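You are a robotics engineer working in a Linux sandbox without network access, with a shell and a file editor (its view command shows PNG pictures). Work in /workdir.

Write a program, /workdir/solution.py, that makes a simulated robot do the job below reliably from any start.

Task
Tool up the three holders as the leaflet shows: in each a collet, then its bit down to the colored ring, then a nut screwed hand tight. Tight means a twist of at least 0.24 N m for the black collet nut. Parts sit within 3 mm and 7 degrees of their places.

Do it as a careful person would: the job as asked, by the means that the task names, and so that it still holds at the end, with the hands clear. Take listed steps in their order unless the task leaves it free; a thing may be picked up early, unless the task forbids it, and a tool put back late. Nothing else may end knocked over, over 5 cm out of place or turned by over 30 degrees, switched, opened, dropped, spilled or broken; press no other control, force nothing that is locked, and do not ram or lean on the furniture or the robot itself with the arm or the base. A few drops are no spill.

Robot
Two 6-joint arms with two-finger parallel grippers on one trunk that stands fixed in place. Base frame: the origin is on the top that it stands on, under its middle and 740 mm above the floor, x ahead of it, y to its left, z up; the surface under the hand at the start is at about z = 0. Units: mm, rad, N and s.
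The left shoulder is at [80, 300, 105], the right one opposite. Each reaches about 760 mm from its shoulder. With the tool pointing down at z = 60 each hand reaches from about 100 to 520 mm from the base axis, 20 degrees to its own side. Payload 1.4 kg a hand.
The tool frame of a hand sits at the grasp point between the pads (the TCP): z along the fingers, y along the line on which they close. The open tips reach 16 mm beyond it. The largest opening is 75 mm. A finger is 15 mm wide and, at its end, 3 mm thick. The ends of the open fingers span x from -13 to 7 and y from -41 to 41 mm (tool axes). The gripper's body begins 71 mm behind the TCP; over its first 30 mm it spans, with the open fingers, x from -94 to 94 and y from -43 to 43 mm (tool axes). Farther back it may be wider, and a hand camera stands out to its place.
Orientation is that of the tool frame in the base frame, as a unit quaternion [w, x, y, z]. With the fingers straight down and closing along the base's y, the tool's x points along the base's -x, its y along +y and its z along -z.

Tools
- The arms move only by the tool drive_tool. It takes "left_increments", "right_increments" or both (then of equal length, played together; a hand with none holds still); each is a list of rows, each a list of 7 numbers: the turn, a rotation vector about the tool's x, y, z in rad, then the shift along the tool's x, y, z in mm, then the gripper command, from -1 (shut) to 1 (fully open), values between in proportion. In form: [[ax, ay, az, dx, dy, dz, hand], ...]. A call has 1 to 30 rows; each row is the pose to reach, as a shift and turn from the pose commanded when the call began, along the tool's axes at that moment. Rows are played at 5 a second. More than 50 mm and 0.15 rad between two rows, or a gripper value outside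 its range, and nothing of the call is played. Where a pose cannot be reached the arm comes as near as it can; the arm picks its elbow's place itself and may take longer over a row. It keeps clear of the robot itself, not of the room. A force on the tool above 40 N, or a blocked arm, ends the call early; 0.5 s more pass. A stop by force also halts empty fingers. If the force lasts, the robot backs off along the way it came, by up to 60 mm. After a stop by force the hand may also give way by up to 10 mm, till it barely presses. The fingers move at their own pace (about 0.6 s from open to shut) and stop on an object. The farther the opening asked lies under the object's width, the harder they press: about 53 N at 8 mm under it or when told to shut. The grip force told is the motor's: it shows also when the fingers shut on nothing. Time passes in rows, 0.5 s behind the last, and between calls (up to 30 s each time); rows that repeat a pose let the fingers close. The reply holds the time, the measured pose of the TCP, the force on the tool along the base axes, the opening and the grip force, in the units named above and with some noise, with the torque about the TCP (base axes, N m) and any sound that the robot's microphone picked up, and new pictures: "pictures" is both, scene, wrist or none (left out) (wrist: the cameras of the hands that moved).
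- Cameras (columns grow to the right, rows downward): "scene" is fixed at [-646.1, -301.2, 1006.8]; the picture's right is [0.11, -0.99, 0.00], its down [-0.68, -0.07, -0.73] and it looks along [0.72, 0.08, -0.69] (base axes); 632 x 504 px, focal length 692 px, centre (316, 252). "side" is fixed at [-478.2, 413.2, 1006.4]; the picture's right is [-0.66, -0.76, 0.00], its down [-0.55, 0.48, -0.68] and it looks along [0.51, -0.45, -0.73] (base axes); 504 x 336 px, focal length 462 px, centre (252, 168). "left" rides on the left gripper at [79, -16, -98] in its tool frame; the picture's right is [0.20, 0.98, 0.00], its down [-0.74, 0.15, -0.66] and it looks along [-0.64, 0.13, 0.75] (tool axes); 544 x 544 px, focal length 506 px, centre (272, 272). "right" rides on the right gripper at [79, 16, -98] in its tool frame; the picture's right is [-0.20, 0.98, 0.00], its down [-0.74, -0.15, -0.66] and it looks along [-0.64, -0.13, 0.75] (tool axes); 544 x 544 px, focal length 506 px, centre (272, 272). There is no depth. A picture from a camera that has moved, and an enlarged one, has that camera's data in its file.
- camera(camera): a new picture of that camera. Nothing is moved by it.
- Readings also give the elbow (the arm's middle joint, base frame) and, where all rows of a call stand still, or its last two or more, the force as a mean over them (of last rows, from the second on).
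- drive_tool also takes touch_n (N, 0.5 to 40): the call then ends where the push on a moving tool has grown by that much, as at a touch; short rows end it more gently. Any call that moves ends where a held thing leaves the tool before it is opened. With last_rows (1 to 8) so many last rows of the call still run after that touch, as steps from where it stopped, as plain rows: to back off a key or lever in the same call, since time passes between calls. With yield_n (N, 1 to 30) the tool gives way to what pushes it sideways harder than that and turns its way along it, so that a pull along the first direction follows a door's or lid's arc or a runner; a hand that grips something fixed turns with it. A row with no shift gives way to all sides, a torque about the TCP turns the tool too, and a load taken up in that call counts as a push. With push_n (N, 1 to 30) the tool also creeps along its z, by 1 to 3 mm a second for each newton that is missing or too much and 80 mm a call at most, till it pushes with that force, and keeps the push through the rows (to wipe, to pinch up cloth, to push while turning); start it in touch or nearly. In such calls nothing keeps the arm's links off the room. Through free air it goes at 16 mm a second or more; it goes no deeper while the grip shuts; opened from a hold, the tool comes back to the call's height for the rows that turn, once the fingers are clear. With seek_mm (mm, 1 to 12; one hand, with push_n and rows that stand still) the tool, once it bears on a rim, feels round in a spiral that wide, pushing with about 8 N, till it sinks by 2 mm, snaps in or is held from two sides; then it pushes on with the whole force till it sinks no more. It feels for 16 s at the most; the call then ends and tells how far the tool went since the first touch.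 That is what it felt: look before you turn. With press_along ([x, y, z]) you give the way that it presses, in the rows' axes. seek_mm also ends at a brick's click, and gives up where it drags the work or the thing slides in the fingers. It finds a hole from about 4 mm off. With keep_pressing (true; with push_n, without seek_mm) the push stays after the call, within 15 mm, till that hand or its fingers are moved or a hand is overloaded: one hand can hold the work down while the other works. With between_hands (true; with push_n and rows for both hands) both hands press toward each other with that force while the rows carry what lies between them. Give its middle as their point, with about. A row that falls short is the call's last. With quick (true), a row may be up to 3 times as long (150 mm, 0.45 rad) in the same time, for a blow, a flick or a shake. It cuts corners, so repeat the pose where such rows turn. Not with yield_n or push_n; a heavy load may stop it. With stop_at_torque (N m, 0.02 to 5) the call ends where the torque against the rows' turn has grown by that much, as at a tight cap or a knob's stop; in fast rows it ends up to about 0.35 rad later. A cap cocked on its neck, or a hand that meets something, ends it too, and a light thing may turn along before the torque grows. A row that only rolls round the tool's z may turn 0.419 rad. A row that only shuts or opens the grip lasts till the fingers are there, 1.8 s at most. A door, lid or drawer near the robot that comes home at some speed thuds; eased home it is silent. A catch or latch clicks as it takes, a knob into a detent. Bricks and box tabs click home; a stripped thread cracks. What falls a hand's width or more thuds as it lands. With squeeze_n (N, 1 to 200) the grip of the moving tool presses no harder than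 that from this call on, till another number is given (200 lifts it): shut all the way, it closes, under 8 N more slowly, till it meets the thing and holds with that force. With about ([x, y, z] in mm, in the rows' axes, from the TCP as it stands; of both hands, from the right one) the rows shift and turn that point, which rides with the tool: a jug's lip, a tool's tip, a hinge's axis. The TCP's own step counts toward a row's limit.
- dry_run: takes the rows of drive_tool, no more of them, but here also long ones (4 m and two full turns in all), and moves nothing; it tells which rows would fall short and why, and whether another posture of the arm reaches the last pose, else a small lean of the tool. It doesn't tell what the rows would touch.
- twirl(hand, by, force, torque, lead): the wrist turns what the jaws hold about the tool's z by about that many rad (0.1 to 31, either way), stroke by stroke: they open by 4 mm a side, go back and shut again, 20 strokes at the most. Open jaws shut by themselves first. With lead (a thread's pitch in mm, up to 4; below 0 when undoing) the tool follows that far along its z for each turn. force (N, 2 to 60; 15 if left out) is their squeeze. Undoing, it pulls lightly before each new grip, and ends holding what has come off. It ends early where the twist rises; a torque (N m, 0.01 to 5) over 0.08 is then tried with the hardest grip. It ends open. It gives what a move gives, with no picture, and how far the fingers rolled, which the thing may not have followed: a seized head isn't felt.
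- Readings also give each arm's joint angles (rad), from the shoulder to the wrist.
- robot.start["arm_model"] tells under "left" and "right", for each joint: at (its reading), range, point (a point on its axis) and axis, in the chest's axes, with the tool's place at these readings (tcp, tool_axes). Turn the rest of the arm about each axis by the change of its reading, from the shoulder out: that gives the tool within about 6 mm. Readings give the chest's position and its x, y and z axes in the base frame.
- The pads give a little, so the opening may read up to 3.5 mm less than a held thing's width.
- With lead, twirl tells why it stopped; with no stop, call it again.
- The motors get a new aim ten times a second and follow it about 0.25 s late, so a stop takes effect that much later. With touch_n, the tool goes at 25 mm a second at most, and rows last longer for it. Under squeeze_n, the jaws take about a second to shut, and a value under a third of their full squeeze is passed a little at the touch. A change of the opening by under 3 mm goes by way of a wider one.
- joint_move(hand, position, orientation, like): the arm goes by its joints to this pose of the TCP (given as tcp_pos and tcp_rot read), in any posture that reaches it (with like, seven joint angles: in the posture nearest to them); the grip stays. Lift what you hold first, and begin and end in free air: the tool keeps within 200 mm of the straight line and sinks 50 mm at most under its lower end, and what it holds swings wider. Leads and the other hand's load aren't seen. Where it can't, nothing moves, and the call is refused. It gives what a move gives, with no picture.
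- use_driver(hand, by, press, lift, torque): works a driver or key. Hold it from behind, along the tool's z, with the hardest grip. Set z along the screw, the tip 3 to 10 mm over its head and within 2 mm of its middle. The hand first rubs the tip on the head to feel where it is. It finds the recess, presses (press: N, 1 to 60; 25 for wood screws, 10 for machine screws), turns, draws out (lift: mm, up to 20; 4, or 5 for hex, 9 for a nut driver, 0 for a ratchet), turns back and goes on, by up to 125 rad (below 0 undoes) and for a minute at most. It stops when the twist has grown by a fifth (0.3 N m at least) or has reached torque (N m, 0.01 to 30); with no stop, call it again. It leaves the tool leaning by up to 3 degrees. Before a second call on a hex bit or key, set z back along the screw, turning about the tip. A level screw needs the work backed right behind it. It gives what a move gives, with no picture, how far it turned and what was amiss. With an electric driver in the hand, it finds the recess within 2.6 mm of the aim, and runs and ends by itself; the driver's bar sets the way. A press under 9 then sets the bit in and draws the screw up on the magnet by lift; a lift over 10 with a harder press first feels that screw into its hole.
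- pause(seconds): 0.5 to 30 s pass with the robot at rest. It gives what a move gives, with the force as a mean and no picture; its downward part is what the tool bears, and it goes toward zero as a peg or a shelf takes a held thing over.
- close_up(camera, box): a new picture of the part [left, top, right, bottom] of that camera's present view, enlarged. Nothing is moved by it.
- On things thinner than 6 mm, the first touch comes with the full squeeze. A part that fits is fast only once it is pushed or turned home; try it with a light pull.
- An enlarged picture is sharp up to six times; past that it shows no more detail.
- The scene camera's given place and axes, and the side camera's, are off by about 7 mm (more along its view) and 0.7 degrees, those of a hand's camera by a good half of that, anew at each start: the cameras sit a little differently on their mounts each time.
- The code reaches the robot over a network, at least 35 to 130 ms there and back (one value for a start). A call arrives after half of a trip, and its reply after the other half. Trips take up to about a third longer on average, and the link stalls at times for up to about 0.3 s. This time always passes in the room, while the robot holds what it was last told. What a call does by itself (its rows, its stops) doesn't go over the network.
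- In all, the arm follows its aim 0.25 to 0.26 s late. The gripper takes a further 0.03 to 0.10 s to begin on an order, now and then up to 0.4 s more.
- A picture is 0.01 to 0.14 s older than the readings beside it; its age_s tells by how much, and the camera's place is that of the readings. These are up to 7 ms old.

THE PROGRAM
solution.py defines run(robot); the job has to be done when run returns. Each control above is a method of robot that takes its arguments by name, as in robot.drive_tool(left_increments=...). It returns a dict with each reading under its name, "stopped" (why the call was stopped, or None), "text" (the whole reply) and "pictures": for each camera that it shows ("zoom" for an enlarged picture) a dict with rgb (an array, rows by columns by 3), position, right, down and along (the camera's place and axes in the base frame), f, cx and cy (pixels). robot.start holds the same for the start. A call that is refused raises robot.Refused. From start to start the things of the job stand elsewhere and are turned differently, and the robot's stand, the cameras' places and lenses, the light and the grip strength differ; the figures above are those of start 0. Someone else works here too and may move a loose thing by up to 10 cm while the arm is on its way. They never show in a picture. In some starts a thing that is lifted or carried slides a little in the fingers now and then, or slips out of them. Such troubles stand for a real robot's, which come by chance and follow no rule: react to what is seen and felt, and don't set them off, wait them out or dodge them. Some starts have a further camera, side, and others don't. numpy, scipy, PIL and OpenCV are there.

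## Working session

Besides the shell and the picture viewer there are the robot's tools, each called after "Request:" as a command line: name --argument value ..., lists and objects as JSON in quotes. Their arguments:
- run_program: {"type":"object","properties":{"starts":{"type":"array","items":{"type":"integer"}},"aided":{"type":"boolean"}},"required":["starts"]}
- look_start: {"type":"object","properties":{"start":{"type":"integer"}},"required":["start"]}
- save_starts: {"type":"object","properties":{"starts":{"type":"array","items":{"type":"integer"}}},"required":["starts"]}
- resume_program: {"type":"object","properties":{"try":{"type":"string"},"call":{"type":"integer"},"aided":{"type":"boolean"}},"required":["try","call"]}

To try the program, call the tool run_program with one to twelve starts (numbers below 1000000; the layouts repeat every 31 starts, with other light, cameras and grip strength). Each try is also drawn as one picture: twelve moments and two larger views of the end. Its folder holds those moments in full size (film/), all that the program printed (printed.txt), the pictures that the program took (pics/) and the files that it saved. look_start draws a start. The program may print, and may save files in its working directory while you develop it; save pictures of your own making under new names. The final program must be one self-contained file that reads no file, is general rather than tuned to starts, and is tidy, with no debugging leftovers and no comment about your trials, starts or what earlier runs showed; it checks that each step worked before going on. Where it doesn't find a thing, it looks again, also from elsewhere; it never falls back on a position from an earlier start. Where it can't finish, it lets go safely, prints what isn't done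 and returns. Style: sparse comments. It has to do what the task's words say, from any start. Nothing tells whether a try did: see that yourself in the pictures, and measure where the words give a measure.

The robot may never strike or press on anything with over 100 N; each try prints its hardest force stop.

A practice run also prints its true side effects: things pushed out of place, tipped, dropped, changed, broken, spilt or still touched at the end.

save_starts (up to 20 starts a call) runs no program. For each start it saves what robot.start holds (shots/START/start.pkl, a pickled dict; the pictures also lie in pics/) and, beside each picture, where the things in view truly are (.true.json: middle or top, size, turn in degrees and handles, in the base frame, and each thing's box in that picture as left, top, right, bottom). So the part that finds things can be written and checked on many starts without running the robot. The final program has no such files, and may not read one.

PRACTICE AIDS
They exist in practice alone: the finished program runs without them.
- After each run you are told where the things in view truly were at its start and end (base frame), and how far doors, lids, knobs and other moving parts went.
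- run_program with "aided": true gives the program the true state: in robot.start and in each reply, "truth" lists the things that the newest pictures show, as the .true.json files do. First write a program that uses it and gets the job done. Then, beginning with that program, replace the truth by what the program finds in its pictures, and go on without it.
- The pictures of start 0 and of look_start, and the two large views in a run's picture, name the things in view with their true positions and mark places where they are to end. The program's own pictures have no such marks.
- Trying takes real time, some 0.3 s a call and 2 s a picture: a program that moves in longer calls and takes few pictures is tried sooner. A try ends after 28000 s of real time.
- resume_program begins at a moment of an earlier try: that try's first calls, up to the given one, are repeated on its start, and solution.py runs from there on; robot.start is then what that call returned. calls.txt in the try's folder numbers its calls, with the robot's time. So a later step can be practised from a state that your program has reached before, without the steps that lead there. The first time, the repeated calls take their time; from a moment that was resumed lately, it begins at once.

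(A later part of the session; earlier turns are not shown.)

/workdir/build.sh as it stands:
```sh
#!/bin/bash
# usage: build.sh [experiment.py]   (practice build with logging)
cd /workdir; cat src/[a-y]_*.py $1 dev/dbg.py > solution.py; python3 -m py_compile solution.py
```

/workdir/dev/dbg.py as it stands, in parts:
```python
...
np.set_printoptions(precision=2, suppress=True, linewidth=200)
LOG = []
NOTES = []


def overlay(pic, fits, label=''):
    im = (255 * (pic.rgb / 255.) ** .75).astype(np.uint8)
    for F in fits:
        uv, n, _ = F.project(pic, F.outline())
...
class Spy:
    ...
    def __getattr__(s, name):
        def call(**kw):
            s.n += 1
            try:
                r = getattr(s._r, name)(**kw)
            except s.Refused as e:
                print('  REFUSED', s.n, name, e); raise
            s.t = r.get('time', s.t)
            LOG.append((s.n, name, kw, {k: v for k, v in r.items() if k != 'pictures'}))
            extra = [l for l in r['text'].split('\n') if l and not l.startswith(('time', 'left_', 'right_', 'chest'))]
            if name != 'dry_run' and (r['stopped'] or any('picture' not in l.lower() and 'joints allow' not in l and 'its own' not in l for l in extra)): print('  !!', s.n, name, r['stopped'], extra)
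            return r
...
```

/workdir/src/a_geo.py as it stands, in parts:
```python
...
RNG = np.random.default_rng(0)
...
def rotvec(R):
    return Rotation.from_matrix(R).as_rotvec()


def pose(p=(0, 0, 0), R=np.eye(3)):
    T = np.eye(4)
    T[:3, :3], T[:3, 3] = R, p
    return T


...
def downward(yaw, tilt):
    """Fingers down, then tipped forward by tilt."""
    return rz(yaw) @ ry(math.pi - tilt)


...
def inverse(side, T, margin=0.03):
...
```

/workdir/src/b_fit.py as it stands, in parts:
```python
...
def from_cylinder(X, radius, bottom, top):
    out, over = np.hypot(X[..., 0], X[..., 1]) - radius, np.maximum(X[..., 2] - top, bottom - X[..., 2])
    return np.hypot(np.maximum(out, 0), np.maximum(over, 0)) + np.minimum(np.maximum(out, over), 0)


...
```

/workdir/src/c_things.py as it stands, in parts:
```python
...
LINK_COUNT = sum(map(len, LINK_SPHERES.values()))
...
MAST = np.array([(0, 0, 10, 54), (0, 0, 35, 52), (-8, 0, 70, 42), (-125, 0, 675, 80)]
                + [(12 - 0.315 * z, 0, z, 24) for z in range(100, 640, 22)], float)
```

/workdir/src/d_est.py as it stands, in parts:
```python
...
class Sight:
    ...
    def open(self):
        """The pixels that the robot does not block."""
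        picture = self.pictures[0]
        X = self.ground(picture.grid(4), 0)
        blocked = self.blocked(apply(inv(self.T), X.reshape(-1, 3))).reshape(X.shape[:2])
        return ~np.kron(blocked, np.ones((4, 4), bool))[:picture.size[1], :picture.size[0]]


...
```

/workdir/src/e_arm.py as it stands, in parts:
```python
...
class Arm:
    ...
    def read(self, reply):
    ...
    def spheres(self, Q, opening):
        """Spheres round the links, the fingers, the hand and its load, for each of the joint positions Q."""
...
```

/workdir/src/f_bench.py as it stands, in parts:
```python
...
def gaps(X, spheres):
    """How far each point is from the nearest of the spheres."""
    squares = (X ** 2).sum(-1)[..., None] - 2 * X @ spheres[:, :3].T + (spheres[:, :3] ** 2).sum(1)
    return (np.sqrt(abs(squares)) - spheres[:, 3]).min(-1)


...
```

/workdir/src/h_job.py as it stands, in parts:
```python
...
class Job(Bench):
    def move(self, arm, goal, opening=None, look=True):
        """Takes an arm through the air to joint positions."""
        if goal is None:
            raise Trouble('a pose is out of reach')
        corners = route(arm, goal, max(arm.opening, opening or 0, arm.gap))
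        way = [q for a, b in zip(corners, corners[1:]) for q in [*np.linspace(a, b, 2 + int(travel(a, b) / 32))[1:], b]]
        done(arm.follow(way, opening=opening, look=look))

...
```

```bash
cd /workdir && cat > dev/x8.py <<'E'


def run(robot):
    B = Job(robot); A = B.arms[0]
    B.move(A, np.array([0, -0.3, 2.0, 1.3, 1.57, 0]), look=False)
    out = []
    for k in range(4000):
        h = RNG.uniform(-.6, 1.7); r = RNG.uniform(90, 380)
        T = pose(A.foot + (r * math.cos(h), r * math.sin(h), RNG.uniform(15, 160)), downward(h + RNG.uniform(-1.9, 1.9), RNG.uniform(-.7, 1.3)))
        q = inverse(1, T, .06)
        if q is None: continue
        X, rad = A.spheres(q, 60); X = X[0]
        own = (norm(X[LINK_COUNT:, None] - X[None, :3], axis=-1) - rad[:3] - rad[LINK_COUNT:, None]).min()
        ped = (from_cylinder(X - A.foot, 50, -20, 130) - rad)[8:].min(); mast = (gaps(X, MAST) - rad).min()
        if not 5 < min(own, ped, mast) < 85: continue
        S = inv(A.command) @ T
        rep = robot.dry_run(right_increments=[[*rotvec(S[:3, :3]).tolist(), *S[:3, 3].tolist(), 1]])
        out.append((q, own, ped, mast, rep['text']))
        if len(out) >= 400: break
    pickle.dump(out, open('dry.pkl', 'wb'))
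E
python3 - <<'E'
s=open('/workdir/dev/dbg.py').read()
s=s.replace('''LOG = []
''','''LOG = []
_say = print
_file = open('log.txt', 'w')
def print(*a):
    _say(*a, file=_file, flush=True)
    if a and str(a[0]).startswith(('TROUBLE', 'Traceback', 'calls', 'Not done', 'Done', 'SAY')): _say(*[str(x)[-400:] for x in a])
''').replace("if name != 'dry_run' and (","if name not in ('dry_run', 'camera', 'close_up') and (")
s=s.replace("r['stopped'], extra)","r['stopped'] or [l for l in extra if 'joints allow' not in l])")
s+='''_follow = Arm.follow
FOLLOWS = []
def _logged_follow(self, way, *a, **k):
    q0 = self.q; r = _follow(self, way, *a, **k); LOG.append((-1, 'follow', dict(q0=q0, way=np.array(way), q=self.q, k=k, F=self.force), {'stopped': r})); return r
Arm.follow = _logged_follow
'''
open('/workdir/dev/dbg.py','w').write(s)
E
./build.sh dev/x8.py
```

```text
(no output)
```

Request:
run_program --starts '[12]'

```text
start 12: the program ran to its end; ended at 45 s after 402 calls; force stops 0; side effects: none; picture: runs/016_start12/film.png
truly, at the start (base frame, mm): spring collet middle [64.0, 69.0, 16.0], turned -9.0 degrees; spring collet middle [283.0, 260.0, 16.0], turned 152.0 degrees; spring collet middle [252.0, 141.0, 16.0], turned 175.0 degrees; blue drill bit middle [230.0, 90.0, 36.0], turned 0.0 degrees; green sanding drum middle [280.0, 90.0, 33.0], turned 0.0 degrees; red ball probe middle [180.0, 90.0, 34.0], turned 0.0 degrees; black collet nut middle [398.0, -80.0, 11.0], turned 9.0 degrees; black collet nut middle [557.0, -75.0, 11.0], turned -88.0 degrees; black collet nut middle [758.0, -110.0, 11.0], turned -53.0 degrees; tooling leaflet middle [554.0, 256.0, 133.0], turned 18.0 degrees
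truly, at the end (base frame, mm): spring collet middle [64.0, 69.0, 16.0], turned -9.0 degrees; spring collet middle [283.0, 260.0, 16.0], turned 152.0 degrees; spring collet middle [252.0, 141.0, 16.0], turned 175.0 degrees; blue drill bit middle [230.0, 90.0, 36.0], turned 0.0 degrees; green sanding drum middle [280.0, 90.0, 33.0], turned 0.0 degrees; red ball probe middle [180.0, 90.0, 34.0], turned 0.0 degrees; black collet nut middle [398.0, -80.0, 11.0], turned 9.0 degrees; black collet nut middle [557.0, -75.0, 11.0], turned -88.0 degrees; black collet nut middle [758.0, -110.0, 11.0], turned -53.0 degrees; tooling leaflet middle [554.0, 256.0, 133.0], turned 18.0 degrees
calls 402 time 5.1
```

```bash
cd /workdir && ls && ls src dev runs && wc -l src/*.py && cat build.sh
```

```text
__pycache__
build.sh
dev
pics
runs
shots
solution.py
src
start0
v
dev:
an1.py
an2.py
ba.py
ba2.py
dbg.py
e0.py
eng.py
f2.py
fing.py
k.py
kin0.py
lib.py
p1.py
plot.py
t1.py
t10.py
t11.py
t2.py
t3.py
t4.py
t5.py
t6.py
t7.py
t8.py
t9.py
tile.py
x1.py
x2.py
x3.py
x4.py
x5.py
x6.py
x7.py
x8.py

runs:
003_start1
005_start1
006_start1
006_start8
007_start1
007_start8
008_start1
008_start8
009_start1
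010_start1
011_start1
012_start1
013_start1
014_start1
015_start0
015_start10
015_start11
015_start13
015_start14
015_start15
015_start3
015_start6
015_start7
015_start9
016_start12

src:
a_geo.py
b_fit.py
c_things.py
d_est.py
e_arm.py
f_bench.py
g_plan.py
h_job.py
  137 src/a_geo.py
  247 src/b_fit.py
   98 src/c_things.py
  221 src/d_est.py
  215 src/e_arm.py
  279 src/f_bench.py
  154 src/g_plan.py
  333 src/h_job.py
 1684 total
#!/bin/bash
# usage: build.sh [experiment.py]   (practice build with logging)
cd /workdir; cat src/[a-y]_*.py $1 dev/dbg.py > solution.py; python3 -m py_compile solution.py
```

```bash
cd /workdir && cat src/a_geo.py src/b_fit.py src/c_things.py
```

```text
"""Tools up three holders: a collet, then its bit, then a nut screwed hand tight."""
import itertools
import math
from collections import namedtuple
from functools import cached_property, partial

import cv2
import numpy as np
from numpy.linalg import inv, norm
from scipy.sparse.csgraph import dijkstra
from scipy.spatial.transform import Rotation

UP = np.array([0., 0., 1.])
RNG = np.random.default_rng(0)


class Trouble(Exception):
    """A step did not work."""


# ---------------------------------------------------------------- geometry

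def rx(a):
    c, s = math.cos(a), math.sin(a)
    return np.array([[1, 0, 0], [0, c, -s], [0, s, c]])


def ry(a):
    c, s = math.cos(a), math.sin(a)
    return np.array([[c, 0, s], [0, 1, 0], [-s, 0, c]])


def rz(a):
    c, s = math.cos(a), math.sin(a)
    return np.array([[c, -s, 0], [s, c, 0], [0, 0, 1]])


def turn(vector):
    return cv2.Rodrigues(np.asarray(vector, float))[0]


def rotvec(R):
    return Rotation.from_matrix(R).as_rotvec()


def pose(p=(0, 0, 0), R=np.eye(3)):
    T = np.eye(4)
    T[:3, :3], T[:3, 3] = R, p
    return T


def apply(T, X):
    return np.asarray(X, float) @ T[:3, :3].T + T[:3, 3]


def shifted(T, d):
    return pose(T[:3, 3] + d, T[:3, :3])


def about(centre, R):
    return pose(centre - R @ centre, R)


def unit(v):
    return v / np.maximum(norm(v, axis=-1, keepdims=True), 1e-9)


def wrap(a):
    return (a + math.pi) % (2 * math.pi) - math.pi


def between(a, b):
    """The least rotation that takes direction a to direction b."""
    axis = np.cross(a, b)
    return turn(unit(axis) * math.atan2(norm(axis), a @ b))


def downward(yaw, tilt):
    """Fingers down, then tipped forward by tilt."""
    return rz(yaw) @ ry(math.pi - tilt)


LOW = np.array([-2.583, -1.536, 0.035, -1.536, 0.035, -2.059])
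HIGH = np.array([3.019, 2.059, 3.054, 1.536, 3.107, 2.059])
LINKS = np.array([(60, 0, 105), (20, 0, 0), (0, 0, 264), (245, 0, 60), (73.95, 0, 0), (0, 0, 0)])
AXES = [2, 1, 1, 1, 2, 0]
FLANGE = pose((166.33, 0, -44), ry(math.pi / 2))


def senses(side):
    return np.array([side, 1, 1, 1, -side, side])


def chain(side, q):
    """Frames of the six joints and of the tool; side is 1 for the right arm, -1 for the left."""
    angles = np.moveaxis((q - np.array([0, 0, 1, 0, 1, 0]) * math.pi / 2) * senses(side), -1, 0)
    frames, T = [], pose((0, -300 * side, 0))
    for link, axis, c, s in zip(LINKS, AXES, np.cos(angles), np.sin(angles)):
        step = np.tile(pose(link), c.shape + (1, 1))
        i, j = (axis + 1) % 3, (axis + 2) % 3
        step[..., i, i], step[..., i, j], step[..., j, i], step[..., j, j] = c, -s, s, c
        T = T @ step
        frames.append(T)
    return frames + [T @ FLANGE]


def forward(side, q):
    return chain(side, q)[-1]


def inverse(side, T, margin=0.03):
    R = T[:3, :3]
    w = apply(T, (-44, 0, -166.33)) - (60, -300 * side, 105)
    heading = math.atan2(w[1], w[0])
    B = rz(-heading) @ R
    pitch, swing = math.atan2(-B[2, 2], B[0, 2]), math.asin(min(1, max(-1, B[1, 2])))
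    u = math.hypot(w[0], w[1]) - 73.95 * math.cos(pitch) - 20
    v = w[2] + 73.95 * math.sin(pitch)
    fore = math.hypot(245, 60)
    c = (u * u + v * v - 264 ** 2 - fore ** 2) / (2 * 264 * fore)
    if abs(c) > 0.985:
        return None
    bend = math.acos(c)
    q2 = math.atan2(u, v) - math.atan2(fore * math.sin(bend), 264 + fore * c)
    q3 = bend + math.atan2(60, 245)
    C = (ry(pitch) @ rz(swing)).T @ B @ ry(-math.pi / 2)
    q = np.array([side * heading, q2, q3, pitch - q2 - q3 + math.pi / 2,
                  math.pi / 2 - side * swing, side * math.atan2(C[2, 1], C[1, 1])])
    return q if np.all((q > LOW + margin) & (q < HIGH - margin)) else None


def jacobian(side, q, point=None):
    F = chain(side, q)
    point = F[6][:3, 3] if point is None else point
    axes = np.array([f[:3, axis] for f, axis in zip(F, AXES)]) * senses(side)[:, None]
    return np.vstack([np.cross(axes, [point - f[:3, 3] for f in F[:6]]).T, axes.T])


# ---------------------------------------------------------------- fitting outlines to pictures

def segment(a, b, step):
    a, b = np.array(a, float), np.array(b, float)
    n = max(3, round(norm(b - a) / step))
    return np.hstack([a + (np.arange(n)[:, None] + 0.5) / n * (b - a), np.tile(unit(b - a), (n, 1))])


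def from_cylinder(X, radius, bottom, top):
    out, over = np.hypot(X[..., 0], X[..., 1]) - radius, np.maximum(X[..., 2] - top, bottom - X[..., 2])
    return np.hypot(np.maximum(out, 0), np.maximum(over, 0)) + np.minimum(np.maximum(out, over), 0)


class Lathe:
    """A turned body: its section as (r, z), and which corners and walls of it show as edges."""

    def __init__(self, section, rings, walls=(), at=(0, 0, 0)):
        self.section, self.rings, self.walls = np.array(section, float), rings, walls
        self.at = np.array(at, float)
        corners = self.section + np.where(self.section[:, :1] == 0, (-1, 26), (0, 26))
        solid = cv2.fillPoly(np.zeros((550, 150), np.uint8), [np.int32(corners * 80)], 1, shift=4)
        self.solid = cv2.erode(solid, np.ones((3, 3), np.uint8)) > 0

    def edges(self, eye):
        out = []
        for r, z in self.section[self.rings]:
            a = np.linspace(0, 2 * math.pi, int(24 + 2 * r), endpoint=False)
            c, s = np.cos(a), np.sin(a)
            out.append(np.c_[r * c, r * s, z + 0 * a, -s, c, 0 * a])
        e = eye - self.at
        for (r0, z0), (r1, z1) in (self.section[i:i + 2] for i in self.walls):
            half = math.acos(np.clip((r0 + (r1 - r0) / (z1 - z0) * (e[2] - z0)) / norm(e[:2]), -1, 1))
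            for a in math.atan2(e[1], e[0]) + np.array([-half, half]):
                out.append(segment(rz(a) @ (r0, 0, z0), rz(a) @ (r1, 0, z1), 2))
        return np.vstack(out) + np.r_[self.at, 0, 0, 0]

    def holds(self, X):
        X = X - self.at
        r, z = np.hypot(X[..., 0], X[..., 1]) * 5 + 0.5, X[..., 2] * 5 + 130.5
        return self.solid[np.clip(z, 0, 549).astype(int), np.minimum(r, 149).astype(int)]

    def distance(self, X):
        return from_cylinder(X - self.at, self.section[:, 0].max(), self.section[:, 1].min(), self.section[:, 1].max())


class Block:
    def __init__(self, length, width, height):
        self.half = np.array([length, width, height]) / 2

    def edges(self, eye):
        x, y, h = self.half
        return np.vstack([line for z in (0, 2 * h) for s in (-1, 1) for line in (
            segment((5 - x, s * y, z), (x - 5, s * y, z), 5), segment((s * x, 4 - y, z), (s * x, y - 4, z), 5))])

    def holds(self, X):
        return (abs(X - UP * self.half) < self.half - 0.15).all(-1)

    def distance(self, X):
        d = abs(X - UP * self.half) - self.half
        return norm(np.maximum(d, 0), axis=-1) + np.minimum(d.max(-1), 0)


class Wire:
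    """Edges that always show, as runs of points."""

    def __init__(self, runs, step):
        self.points = np.vstack([segment(a, b, step) for run in runs for a, b in zip(run, run[1:])])

    def edges(self, eye):
        return self.points

    def holds(self, X):
        return np.zeros(X.shape[:-1], bool)


class Card(Wire):
    """The leaflet: a sheet of six panels that leans back over its foot."""

    FACE = pose((0, -96, 7), rx(-math.pi / 6))

    def __init__(self):
        runs = [[(-210, 0, -3), (210, 0, -3), (210, 0, 297), (-210, 0, 297), (-210, 0, -3)]]
        runs += [[(-202.5, 0, v), (202.5, 0, v)] for v in (7, 135, 265)]
        runs += [[(x, 0, 7), (x, 0, 265)] for x in (-202.5, -66.5, 66.5, 202.5)]
        super().__init__([apply(self.FACE, run) for run in runs], 9)

    def holds(self, X):
        return self.distance(X) < -6

    def distance(self, X):
        x, y, z = np.moveaxis(X, -1, 0)
        section = np.maximum.reduce([-apply(inv(self.FACE), X)[..., 1], z - 265, y + z / 6 - 99, -101 - y])
        ends = abs(x) - 210
        return np.hypot(np.maximum(section, 0), np.maximum(ends, 0)) + np.minimum(np.maximum(section, ends), 0) - 4


def hidden(bodies, X, eye, reach=130):
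    rays = X[:, None] + unit(eye - X)[:, None] * np.geomspace(0.4, reach, 56)[:, None]
    return np.any([body.holds(rays).any(1) for body in bodies], axis=0)


class Picture:
    def __init__(self, shot):
        self.rgb, self.f, self.centre = shot['rgb'], shot['f'], np.array([shot['cx'], shot['cy']])
        self.size = np.array(self.rgb.shape[1::-1])
        u, _, v = np.linalg.svd(np.array([shot['right'], shot['down'], shot['along']], float).T)
        self.pose = pose(shot['position'], u @ v)

    def pixel(self, Y):
        return self.centre + self.f * Y[..., :2] / np.maximum(Y[..., 2:], 1)

    def ray(self, uv):
        xy = (np.asarray(uv) - self.centre) / self.f
        return unit(np.concatenate([xy, np.ones_like(xy[..., :1])], -1))

    def grid(self, step):
        return np.stack(np.meshgrid(*(np.arange(0, n, step) + step / 2 for n in self.size)), -1)

    def shows(self, Y, border=4):
        uv = self.pixel(Y)
        return (Y[..., 2] > 30) & ((uv > border) & (uv < self.size - border)).all(-1)

    @cached_property
    def tone(self):
        return cv2.GaussianBlur(np.sqrt(self.rgb.astype(np.float32) + 8), (0, 0), 1.0)

    @cached_property
    def gradient(self):
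        gx, gy = cv2.Sobel(self.tone, -1, 1, 0) / 8, cv2.Sobel(self.tone, -1, 0, 1) / 8
        g = np.sqrt(((gx + 1j * gy) ** 2).sum(2))
        return g, np.median(abs(g))

    @cached_property
    def edge_distance(self):
        """For each of eight directions, how far it is to an edge that faces that way."""
        g, noise = self.gradient
        gx, gy = (np.int16(np.clip(part * 50 / noise, -2e4, 2e4)) for part in (g.real, g.imag))
        edge = cv2.Canny(gx, gy, 130, 220, L2gradient=True) > 0
        facing = np.angle(g) * 8 / math.pi
        return np.array([cv2.distanceTransform(np.uint8(~edge | (abs((facing - k + 4) % 8 - 4) > 1)), cv2.DIST_L2, 3)
                         for k in range(8)])

    def nearest_edge(self, uv, normal, reach):
        """Offset along each normal to the likeliest edge, and that edge's weight from 0 to 1."""
        t = np.arange(-reach - 1, reach + 1.01, 0.5)
        profile = 0
        for k in (-1.5, 0, 1.5):
            at = np.float32(uv[:, None] + t[:, None] * normal[:, None] + k * normal[:, None, ::-1] * (1, -1) - 0.5)
            profile = profile + cv2.remap(self.tone, at, None, cv2.INTER_LINEAR, borderMode=cv2.BORDER_REPLICATE) / 3
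        g = norm(profile[:, 2:] - profile[:, :-2], axis=2) / self.gradient[1]
        a, b, c, t = g[:, :-2], g[:, 1:-1], g[:, 2:], t[2:-2]
        merit = ((b >= a) & (b > c)) * np.minimum(b, 7 + 0.1 * b) * np.exp(-(t / reach) ** 2)
        i = np.arange(len(uv)), merit.argmax(1)
        offset = t[i[1]] + 0.25 * (a[i] - c[i]) / np.minimum(a[i] - 2 * b[i] + c[i], -1e-6)
        return offset, np.where(merit[i] > 0, np.clip((b[i] - 1.5) / 3, 0, 1), 0)


class Fit:
    """The pose T of bodies in a camera's frame, found from their edges.

    spread maps six standard normal numbers to a shift and a turn about pivot, away from the guess."""

    def __init__(self, bodies, guess, pivot, spread, covered=None):
        self.bodies, self.guess, self.spread, self.covered = bodies, guess, spread, covered
        self.pivot, self.u = np.array(pivot, float), np.zeros(6)
        self.score, self.count, self.sureness = 0., 0, np.zeros((6, 6))

    @property
    def T(self):
        d = self.spread @ self.u
        return shifted(about(apply(self.guess, self.pivot), turn(d[3:])) @ self.guess, d[:3])

    @property
    def covariance(self):
        return self.spread @ inv(self.sureness / 9 + 0.01 * np.eye(6)) @ self.spread.T

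    def outline(self):
        T = self.T
        eye = inv(T)[:3, 3]
        E = np.vstack([body.edges(eye) for body in self.bodies])
        E = E[~hidden(self.bodies, E[:, :3], eye)]
        return E[~self.covered(apply(T, E[:, :3]))] if self.covered and len(E) else E

    def project(self, picture, E):
        """Pixels, image normals and pixel motion per u of the points that the picture shows."""
        T = self.T
        Y = apply(T, E[:, :3])
        keep = picture.shows(Y)
        Y = Y[keep]
        uv = picture.pixel(Y)
        normal = unit(picture.pixel(Y + 0.05 * E[keep, 3:] @ T[:3, :3].T) - uv)[:, ::-1] * (1, -1)
        moves = self.spread[:3].T + np.cross(self.spread[3:].T, (Y - apply(T, self.pivot))[:, None])
        J = picture.f / Y[:, None, 2:] * (moves[..., :2] - (Y[:, :2] / Y[:, 2:])[:, None] * moves[..., 2:])
        return uv, normal, J

    def search(self, picture, tries=3000):
        uv, normal, J = self.project(picture, self.outline())
        if len(uv) < 15:
            return self
        pick = RNG.permutation(len(uv))[:260]
        uv, J = np.float32(uv[pick].ravel()), np.float32(J[pick].transpose(1, 0, 2).reshape(6, -1))
        w, h = picture.size
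        layer = np.round(np.arctan2(normal[pick, 1], normal[pick, 0]) * 8 / math.pi).astype(int) % 8 * w * h
        table = picture.edge_distance.ravel()

        def cost(U, cap):
            at = (uv + np.float32(U - self.u) @ J).astype(np.int32)
            d = table[layer + np.clip(at[:, 1::2], 0, h - 1) * w + np.clip(at[:, ::2], 0, w - 1)]
            return np.minimum(d, cap).mean(1) / cap + 0.002 * (U ** 2).sum(1)

        U = np.vstack([self.u, RNG.normal(size=(tries, 6)) * 1.3])
        U = U[np.argsort(np.concatenate([cost(part, 9) for part in np.array_split(U, 8)]))[:160]]
        for cap, rounds in ((7, 20), (4, 30), (2.5, 30)):
            costs = cost(U, cap)
            for _ in range(rounds):
                a, b, c = (U[RNG.permutation(len(U))] for _ in range(3))
                near = norm((U[:, None] - U[np.argsort(costs)[:24]]) * norm(J, axis=1), axis=2).argmin(1)
                base = np.where(RNG.random((len(U), 1)) < 0.5, U[np.argsort(costs)[near]], c)
                trial = base + (a - b) * RNG.uniform(0, 0.9, (len(U), 1)) ** 2
                new = cost(trial, cap)
                U, costs = np.where((new < costs)[:, None], trial, U), np.minimum(new, costs)
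        self.u = U[costs.argmin()]
        return self

    def refine(self, pictures, reaches=(4, 3, 2.5, 2)):
        for reach in reaches:
            E = self.outline()
            A, offset, weight = [], [], []
            for picture in pictures:
                uv, normal, J = self.project(picture, E)
                if len(uv):
                    d, w = picture.nearest_edge(uv, normal, reach)
                    A.append((J * normal[:, None]).sum(2)), offset.append(d), weight.append(w)
            if not A:
                self.score, self.count = 0., 0
                break
            A, offset, weight = np.vstack(A), np.concatenate(offset), np.concatenate(weight)
            step = np.zeros(6)
            for scale in reach * np.array([1, 0.7, 0.5, 0.4, 0.35, 0.35]):
                w = weight / (1 + ((A @ step - offset) / scale) ** 2) ** 2
                self.sureness = A.T @ (A * w[:, None])
                step = np.linalg.solve(self.sureness + 2 * np.eye(6), A.T @ (w * offset) - 2 * self.u)
            self.u = self.u + step
            self.score, self.count = np.mean(weight * (abs(A @ step - offset) < 1.2)), len(offset)
        return self


# ---------------------------------------------------------------- the things

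MOUTH = 78.0
RING_IN_STAND = 26.3
COLOURS = ('blue', 'green', 'red')
HOLDER_X = (-85, 0, 85)
SLOT_X = (-50, 0, 50)
SHANK = 24.3


def holder_body(x):
    return Lathe([(0, 29), (23, 30), (23, 34), (19.5, 38), (23, 42), (23, 46), (14.6, 46), (15, 64.05), (11.95, 64.05),
                  (12.5, 77.1), (11.7, MOUTH), (10.57, MOUTH), (7.5, 54), (0, 54)], [1, 2, 4, 5, 6, 7, 8, 10, 11],
                 [6, 8], (x, 0, 0))


def collet_body(at=(0, 0, 0)):
    return Lathe([(7.85, 0.7), (10.28, 20.4), (8.4, 21.4), (8.4, 23.4), (10.27, 23.4), (10.27, 30.07), (9.58, 31),
                  (4.33, 31), (3.21, 29.4), (3.2, 0)], [0, 1, 4, 5, 6, 7, 8], [0, 4], at)


def nut_body(at=(0, 0, 0)):
    return Lathe([(17.3, 0.4), (17.5, 17.9), (15.5, 21), (7.45, 21), (7.45, 18), (12.6, 18), (12.6, 0)],
                 [0, 1, 2, 3], [0], at)


def bit_body(colour, at=(0, 0, 0)):
    """The origin is at the underside of the ring."""
    low = [(0, -SHANK), (3, -SHANK), (3, 0), (5.94, 0), (5.94, 8.4)]
    if colour == 'blue':
        return Lathe(low + [(3, 8.4), (3, 41.4), (0, 44)], [1, 3, 4, 6], [1, 3, 5], at)
    if colour == 'green':
        return Lathe(low + [(3, 8.4), (3, 16), (5.97, 16), (5.97, 36.6), (0, 37.5)], [1, 3, 4, 7, 8], [1, 3, 7], at)
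    return Lathe(low + [(1.8, 8.4), (1.8, 32), (4, 34.5), (4, 37.5), (0, 40)], [1, 3, 4], [1, 3, 5], at)


# Heights from a part's origin: its foot and top, where the fingertips end, and the edge that has to find its hole.
# seat is the height of that origin once the part lies in a holder, and play is how well it has to be aimed.
Kind = namedtuple('Kind', 'name body width foot top low lead seat play')
COLLET = Kind('collet', collet_body, 20.5, 0, 31, 21.5, 0, 57.5, 1.0)
NUT = Kind('nut', nut_body, 35, 0, 21, 4, 18, 77, 0.7)
NUT_TIGHT, PITCH = 70.7, 1.5
BITS = {colour: Kind(colour + ' bit', partial(bit_body, colour), 12, -SHANK, top, 1.5, -SHANK, 88.5, 0.5)
        for colour, top in zip(COLOURS, (44, 37.5, 40))}
RACK = [Block(250, 80.1, 29.5)] + [holder_body(x) for x in HOLDER_X]
STAND = [Block(147.4, 29.3, 25.1)] + [Lathe([(0, 20), (4.47, 20), (4.47, 25.8), (0, 25.8)], [2], at=(x, 0, 0))
                                      for x in (-65.6, 65.6)]

FINGER_RUNS = ([(7, 23.6, -50), (6.8, 7.6, -11.2), (6.7, 3, 15)],
               [(5.5, 0, 16), (-4.4, 0, 16), (-16.3, 0, 3), (-55.5, 2.8, -40)])
PAD = np.array([0., 0., 11.])


def finger_thickness(z):
    return np.interp(z, (-50, -11.2, 15), (23.6, 7.6, 3))


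def finger_back(z):
    return np.interp(z, (-70, -40, 3, 16), (-95, -55.5, -16.3, -4.4))


def behind_fingers(X, eye, gap):
    """Which points, given in the tool's frame, the fingers or the palm hide from the eye."""
    d = X - eye

    def crossing(axis, value):
        t = (value - eye[axis]) / np.where(abs(d[:, axis]) < 1e-6, 1e-6, d[:, axis])
        return (t > 0) & (t < 1), (eye + t[:, None] * d).T

    met, (x, y, z) = crossing(0, 6.8)
    out = met & ((z < -66) | (z < 16.7) & (abs(y) > gap / 2 - 0.7) & (abs(y) < gap / 2 + finger_thickness(z) + 0.9))
    for s in (-1, 1):
        met, (x, y, z) = crossing(1, s * (gap / 2 - 0.3))
        out |= met & (z < 16.7) & (x < 7.5) & (x > finger_back(z) - 1)
    return out


def hand_spheres(side, gap):
    """Spheres (x, y, z, radius) in the tool's frame that enclose the hand and its camera."""
    finger = [(4, 1.5, 13, 3), (-2, 1.5, 13, 3), (2, 2, 6, 5), (-7, 2, 6, 5), (0, 3, -4, 7), (-14, 3, -5, 7),
              (-2, 6, -20, 10), (-27, 5, -21, 9), (-6, 9, -38, 13), (-40, 8, -40, 13),
              (-8, 12, -57, 16), (-40, 12, -58, 16), (-74, 12, -63, 17)]
    body = [(x, s * 20, -88, 25) for x in (-16, -45, -74) for s in (-1, 1)]
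    rest = [(-44, 0, -115, 36), (-44, 0, -145, 36), (84, 16 * side, -103, 19), (55, 11 * side, -112, 11),
            (20, 5 * side, -124, 11)]
    return np.array([(x, s * (gap / 2 + y), z, r) for s in (-1, 1) for x, y, z, r in finger] + body + rest, float)


# Spheres round the links, each in the frame of its joint.
LINK_SPHERES = {1: [(0, 0, 65, 42), (0, 0, 130, 38), (0, 0, 195, 42)],
                2: [(0, 0, 0, 48), (40, 0, 50, 48), (100, 0, 60, 38), (150, 0, 60, 33), (195, 0, 60, 33)],
                3: [(0, 0, 0, 40), (35, 0, 45, 34)],
                4: [(0, 0, 0, 38), (0, 0, 55, 40)]}
LINK_COUNT = sum(map(len, LINK_SPHERES.values()))
FINGER_COUNT = 26
MAST = np.array([(0, 0, 10, 54), (0, 0, 35, 52), (-8, 0, 70, 42), (-125, 0, 675, 80)]
                + [(12 - 0.315 * z, 0, z, 24) for z in range(100, 640, 22)], float)
```

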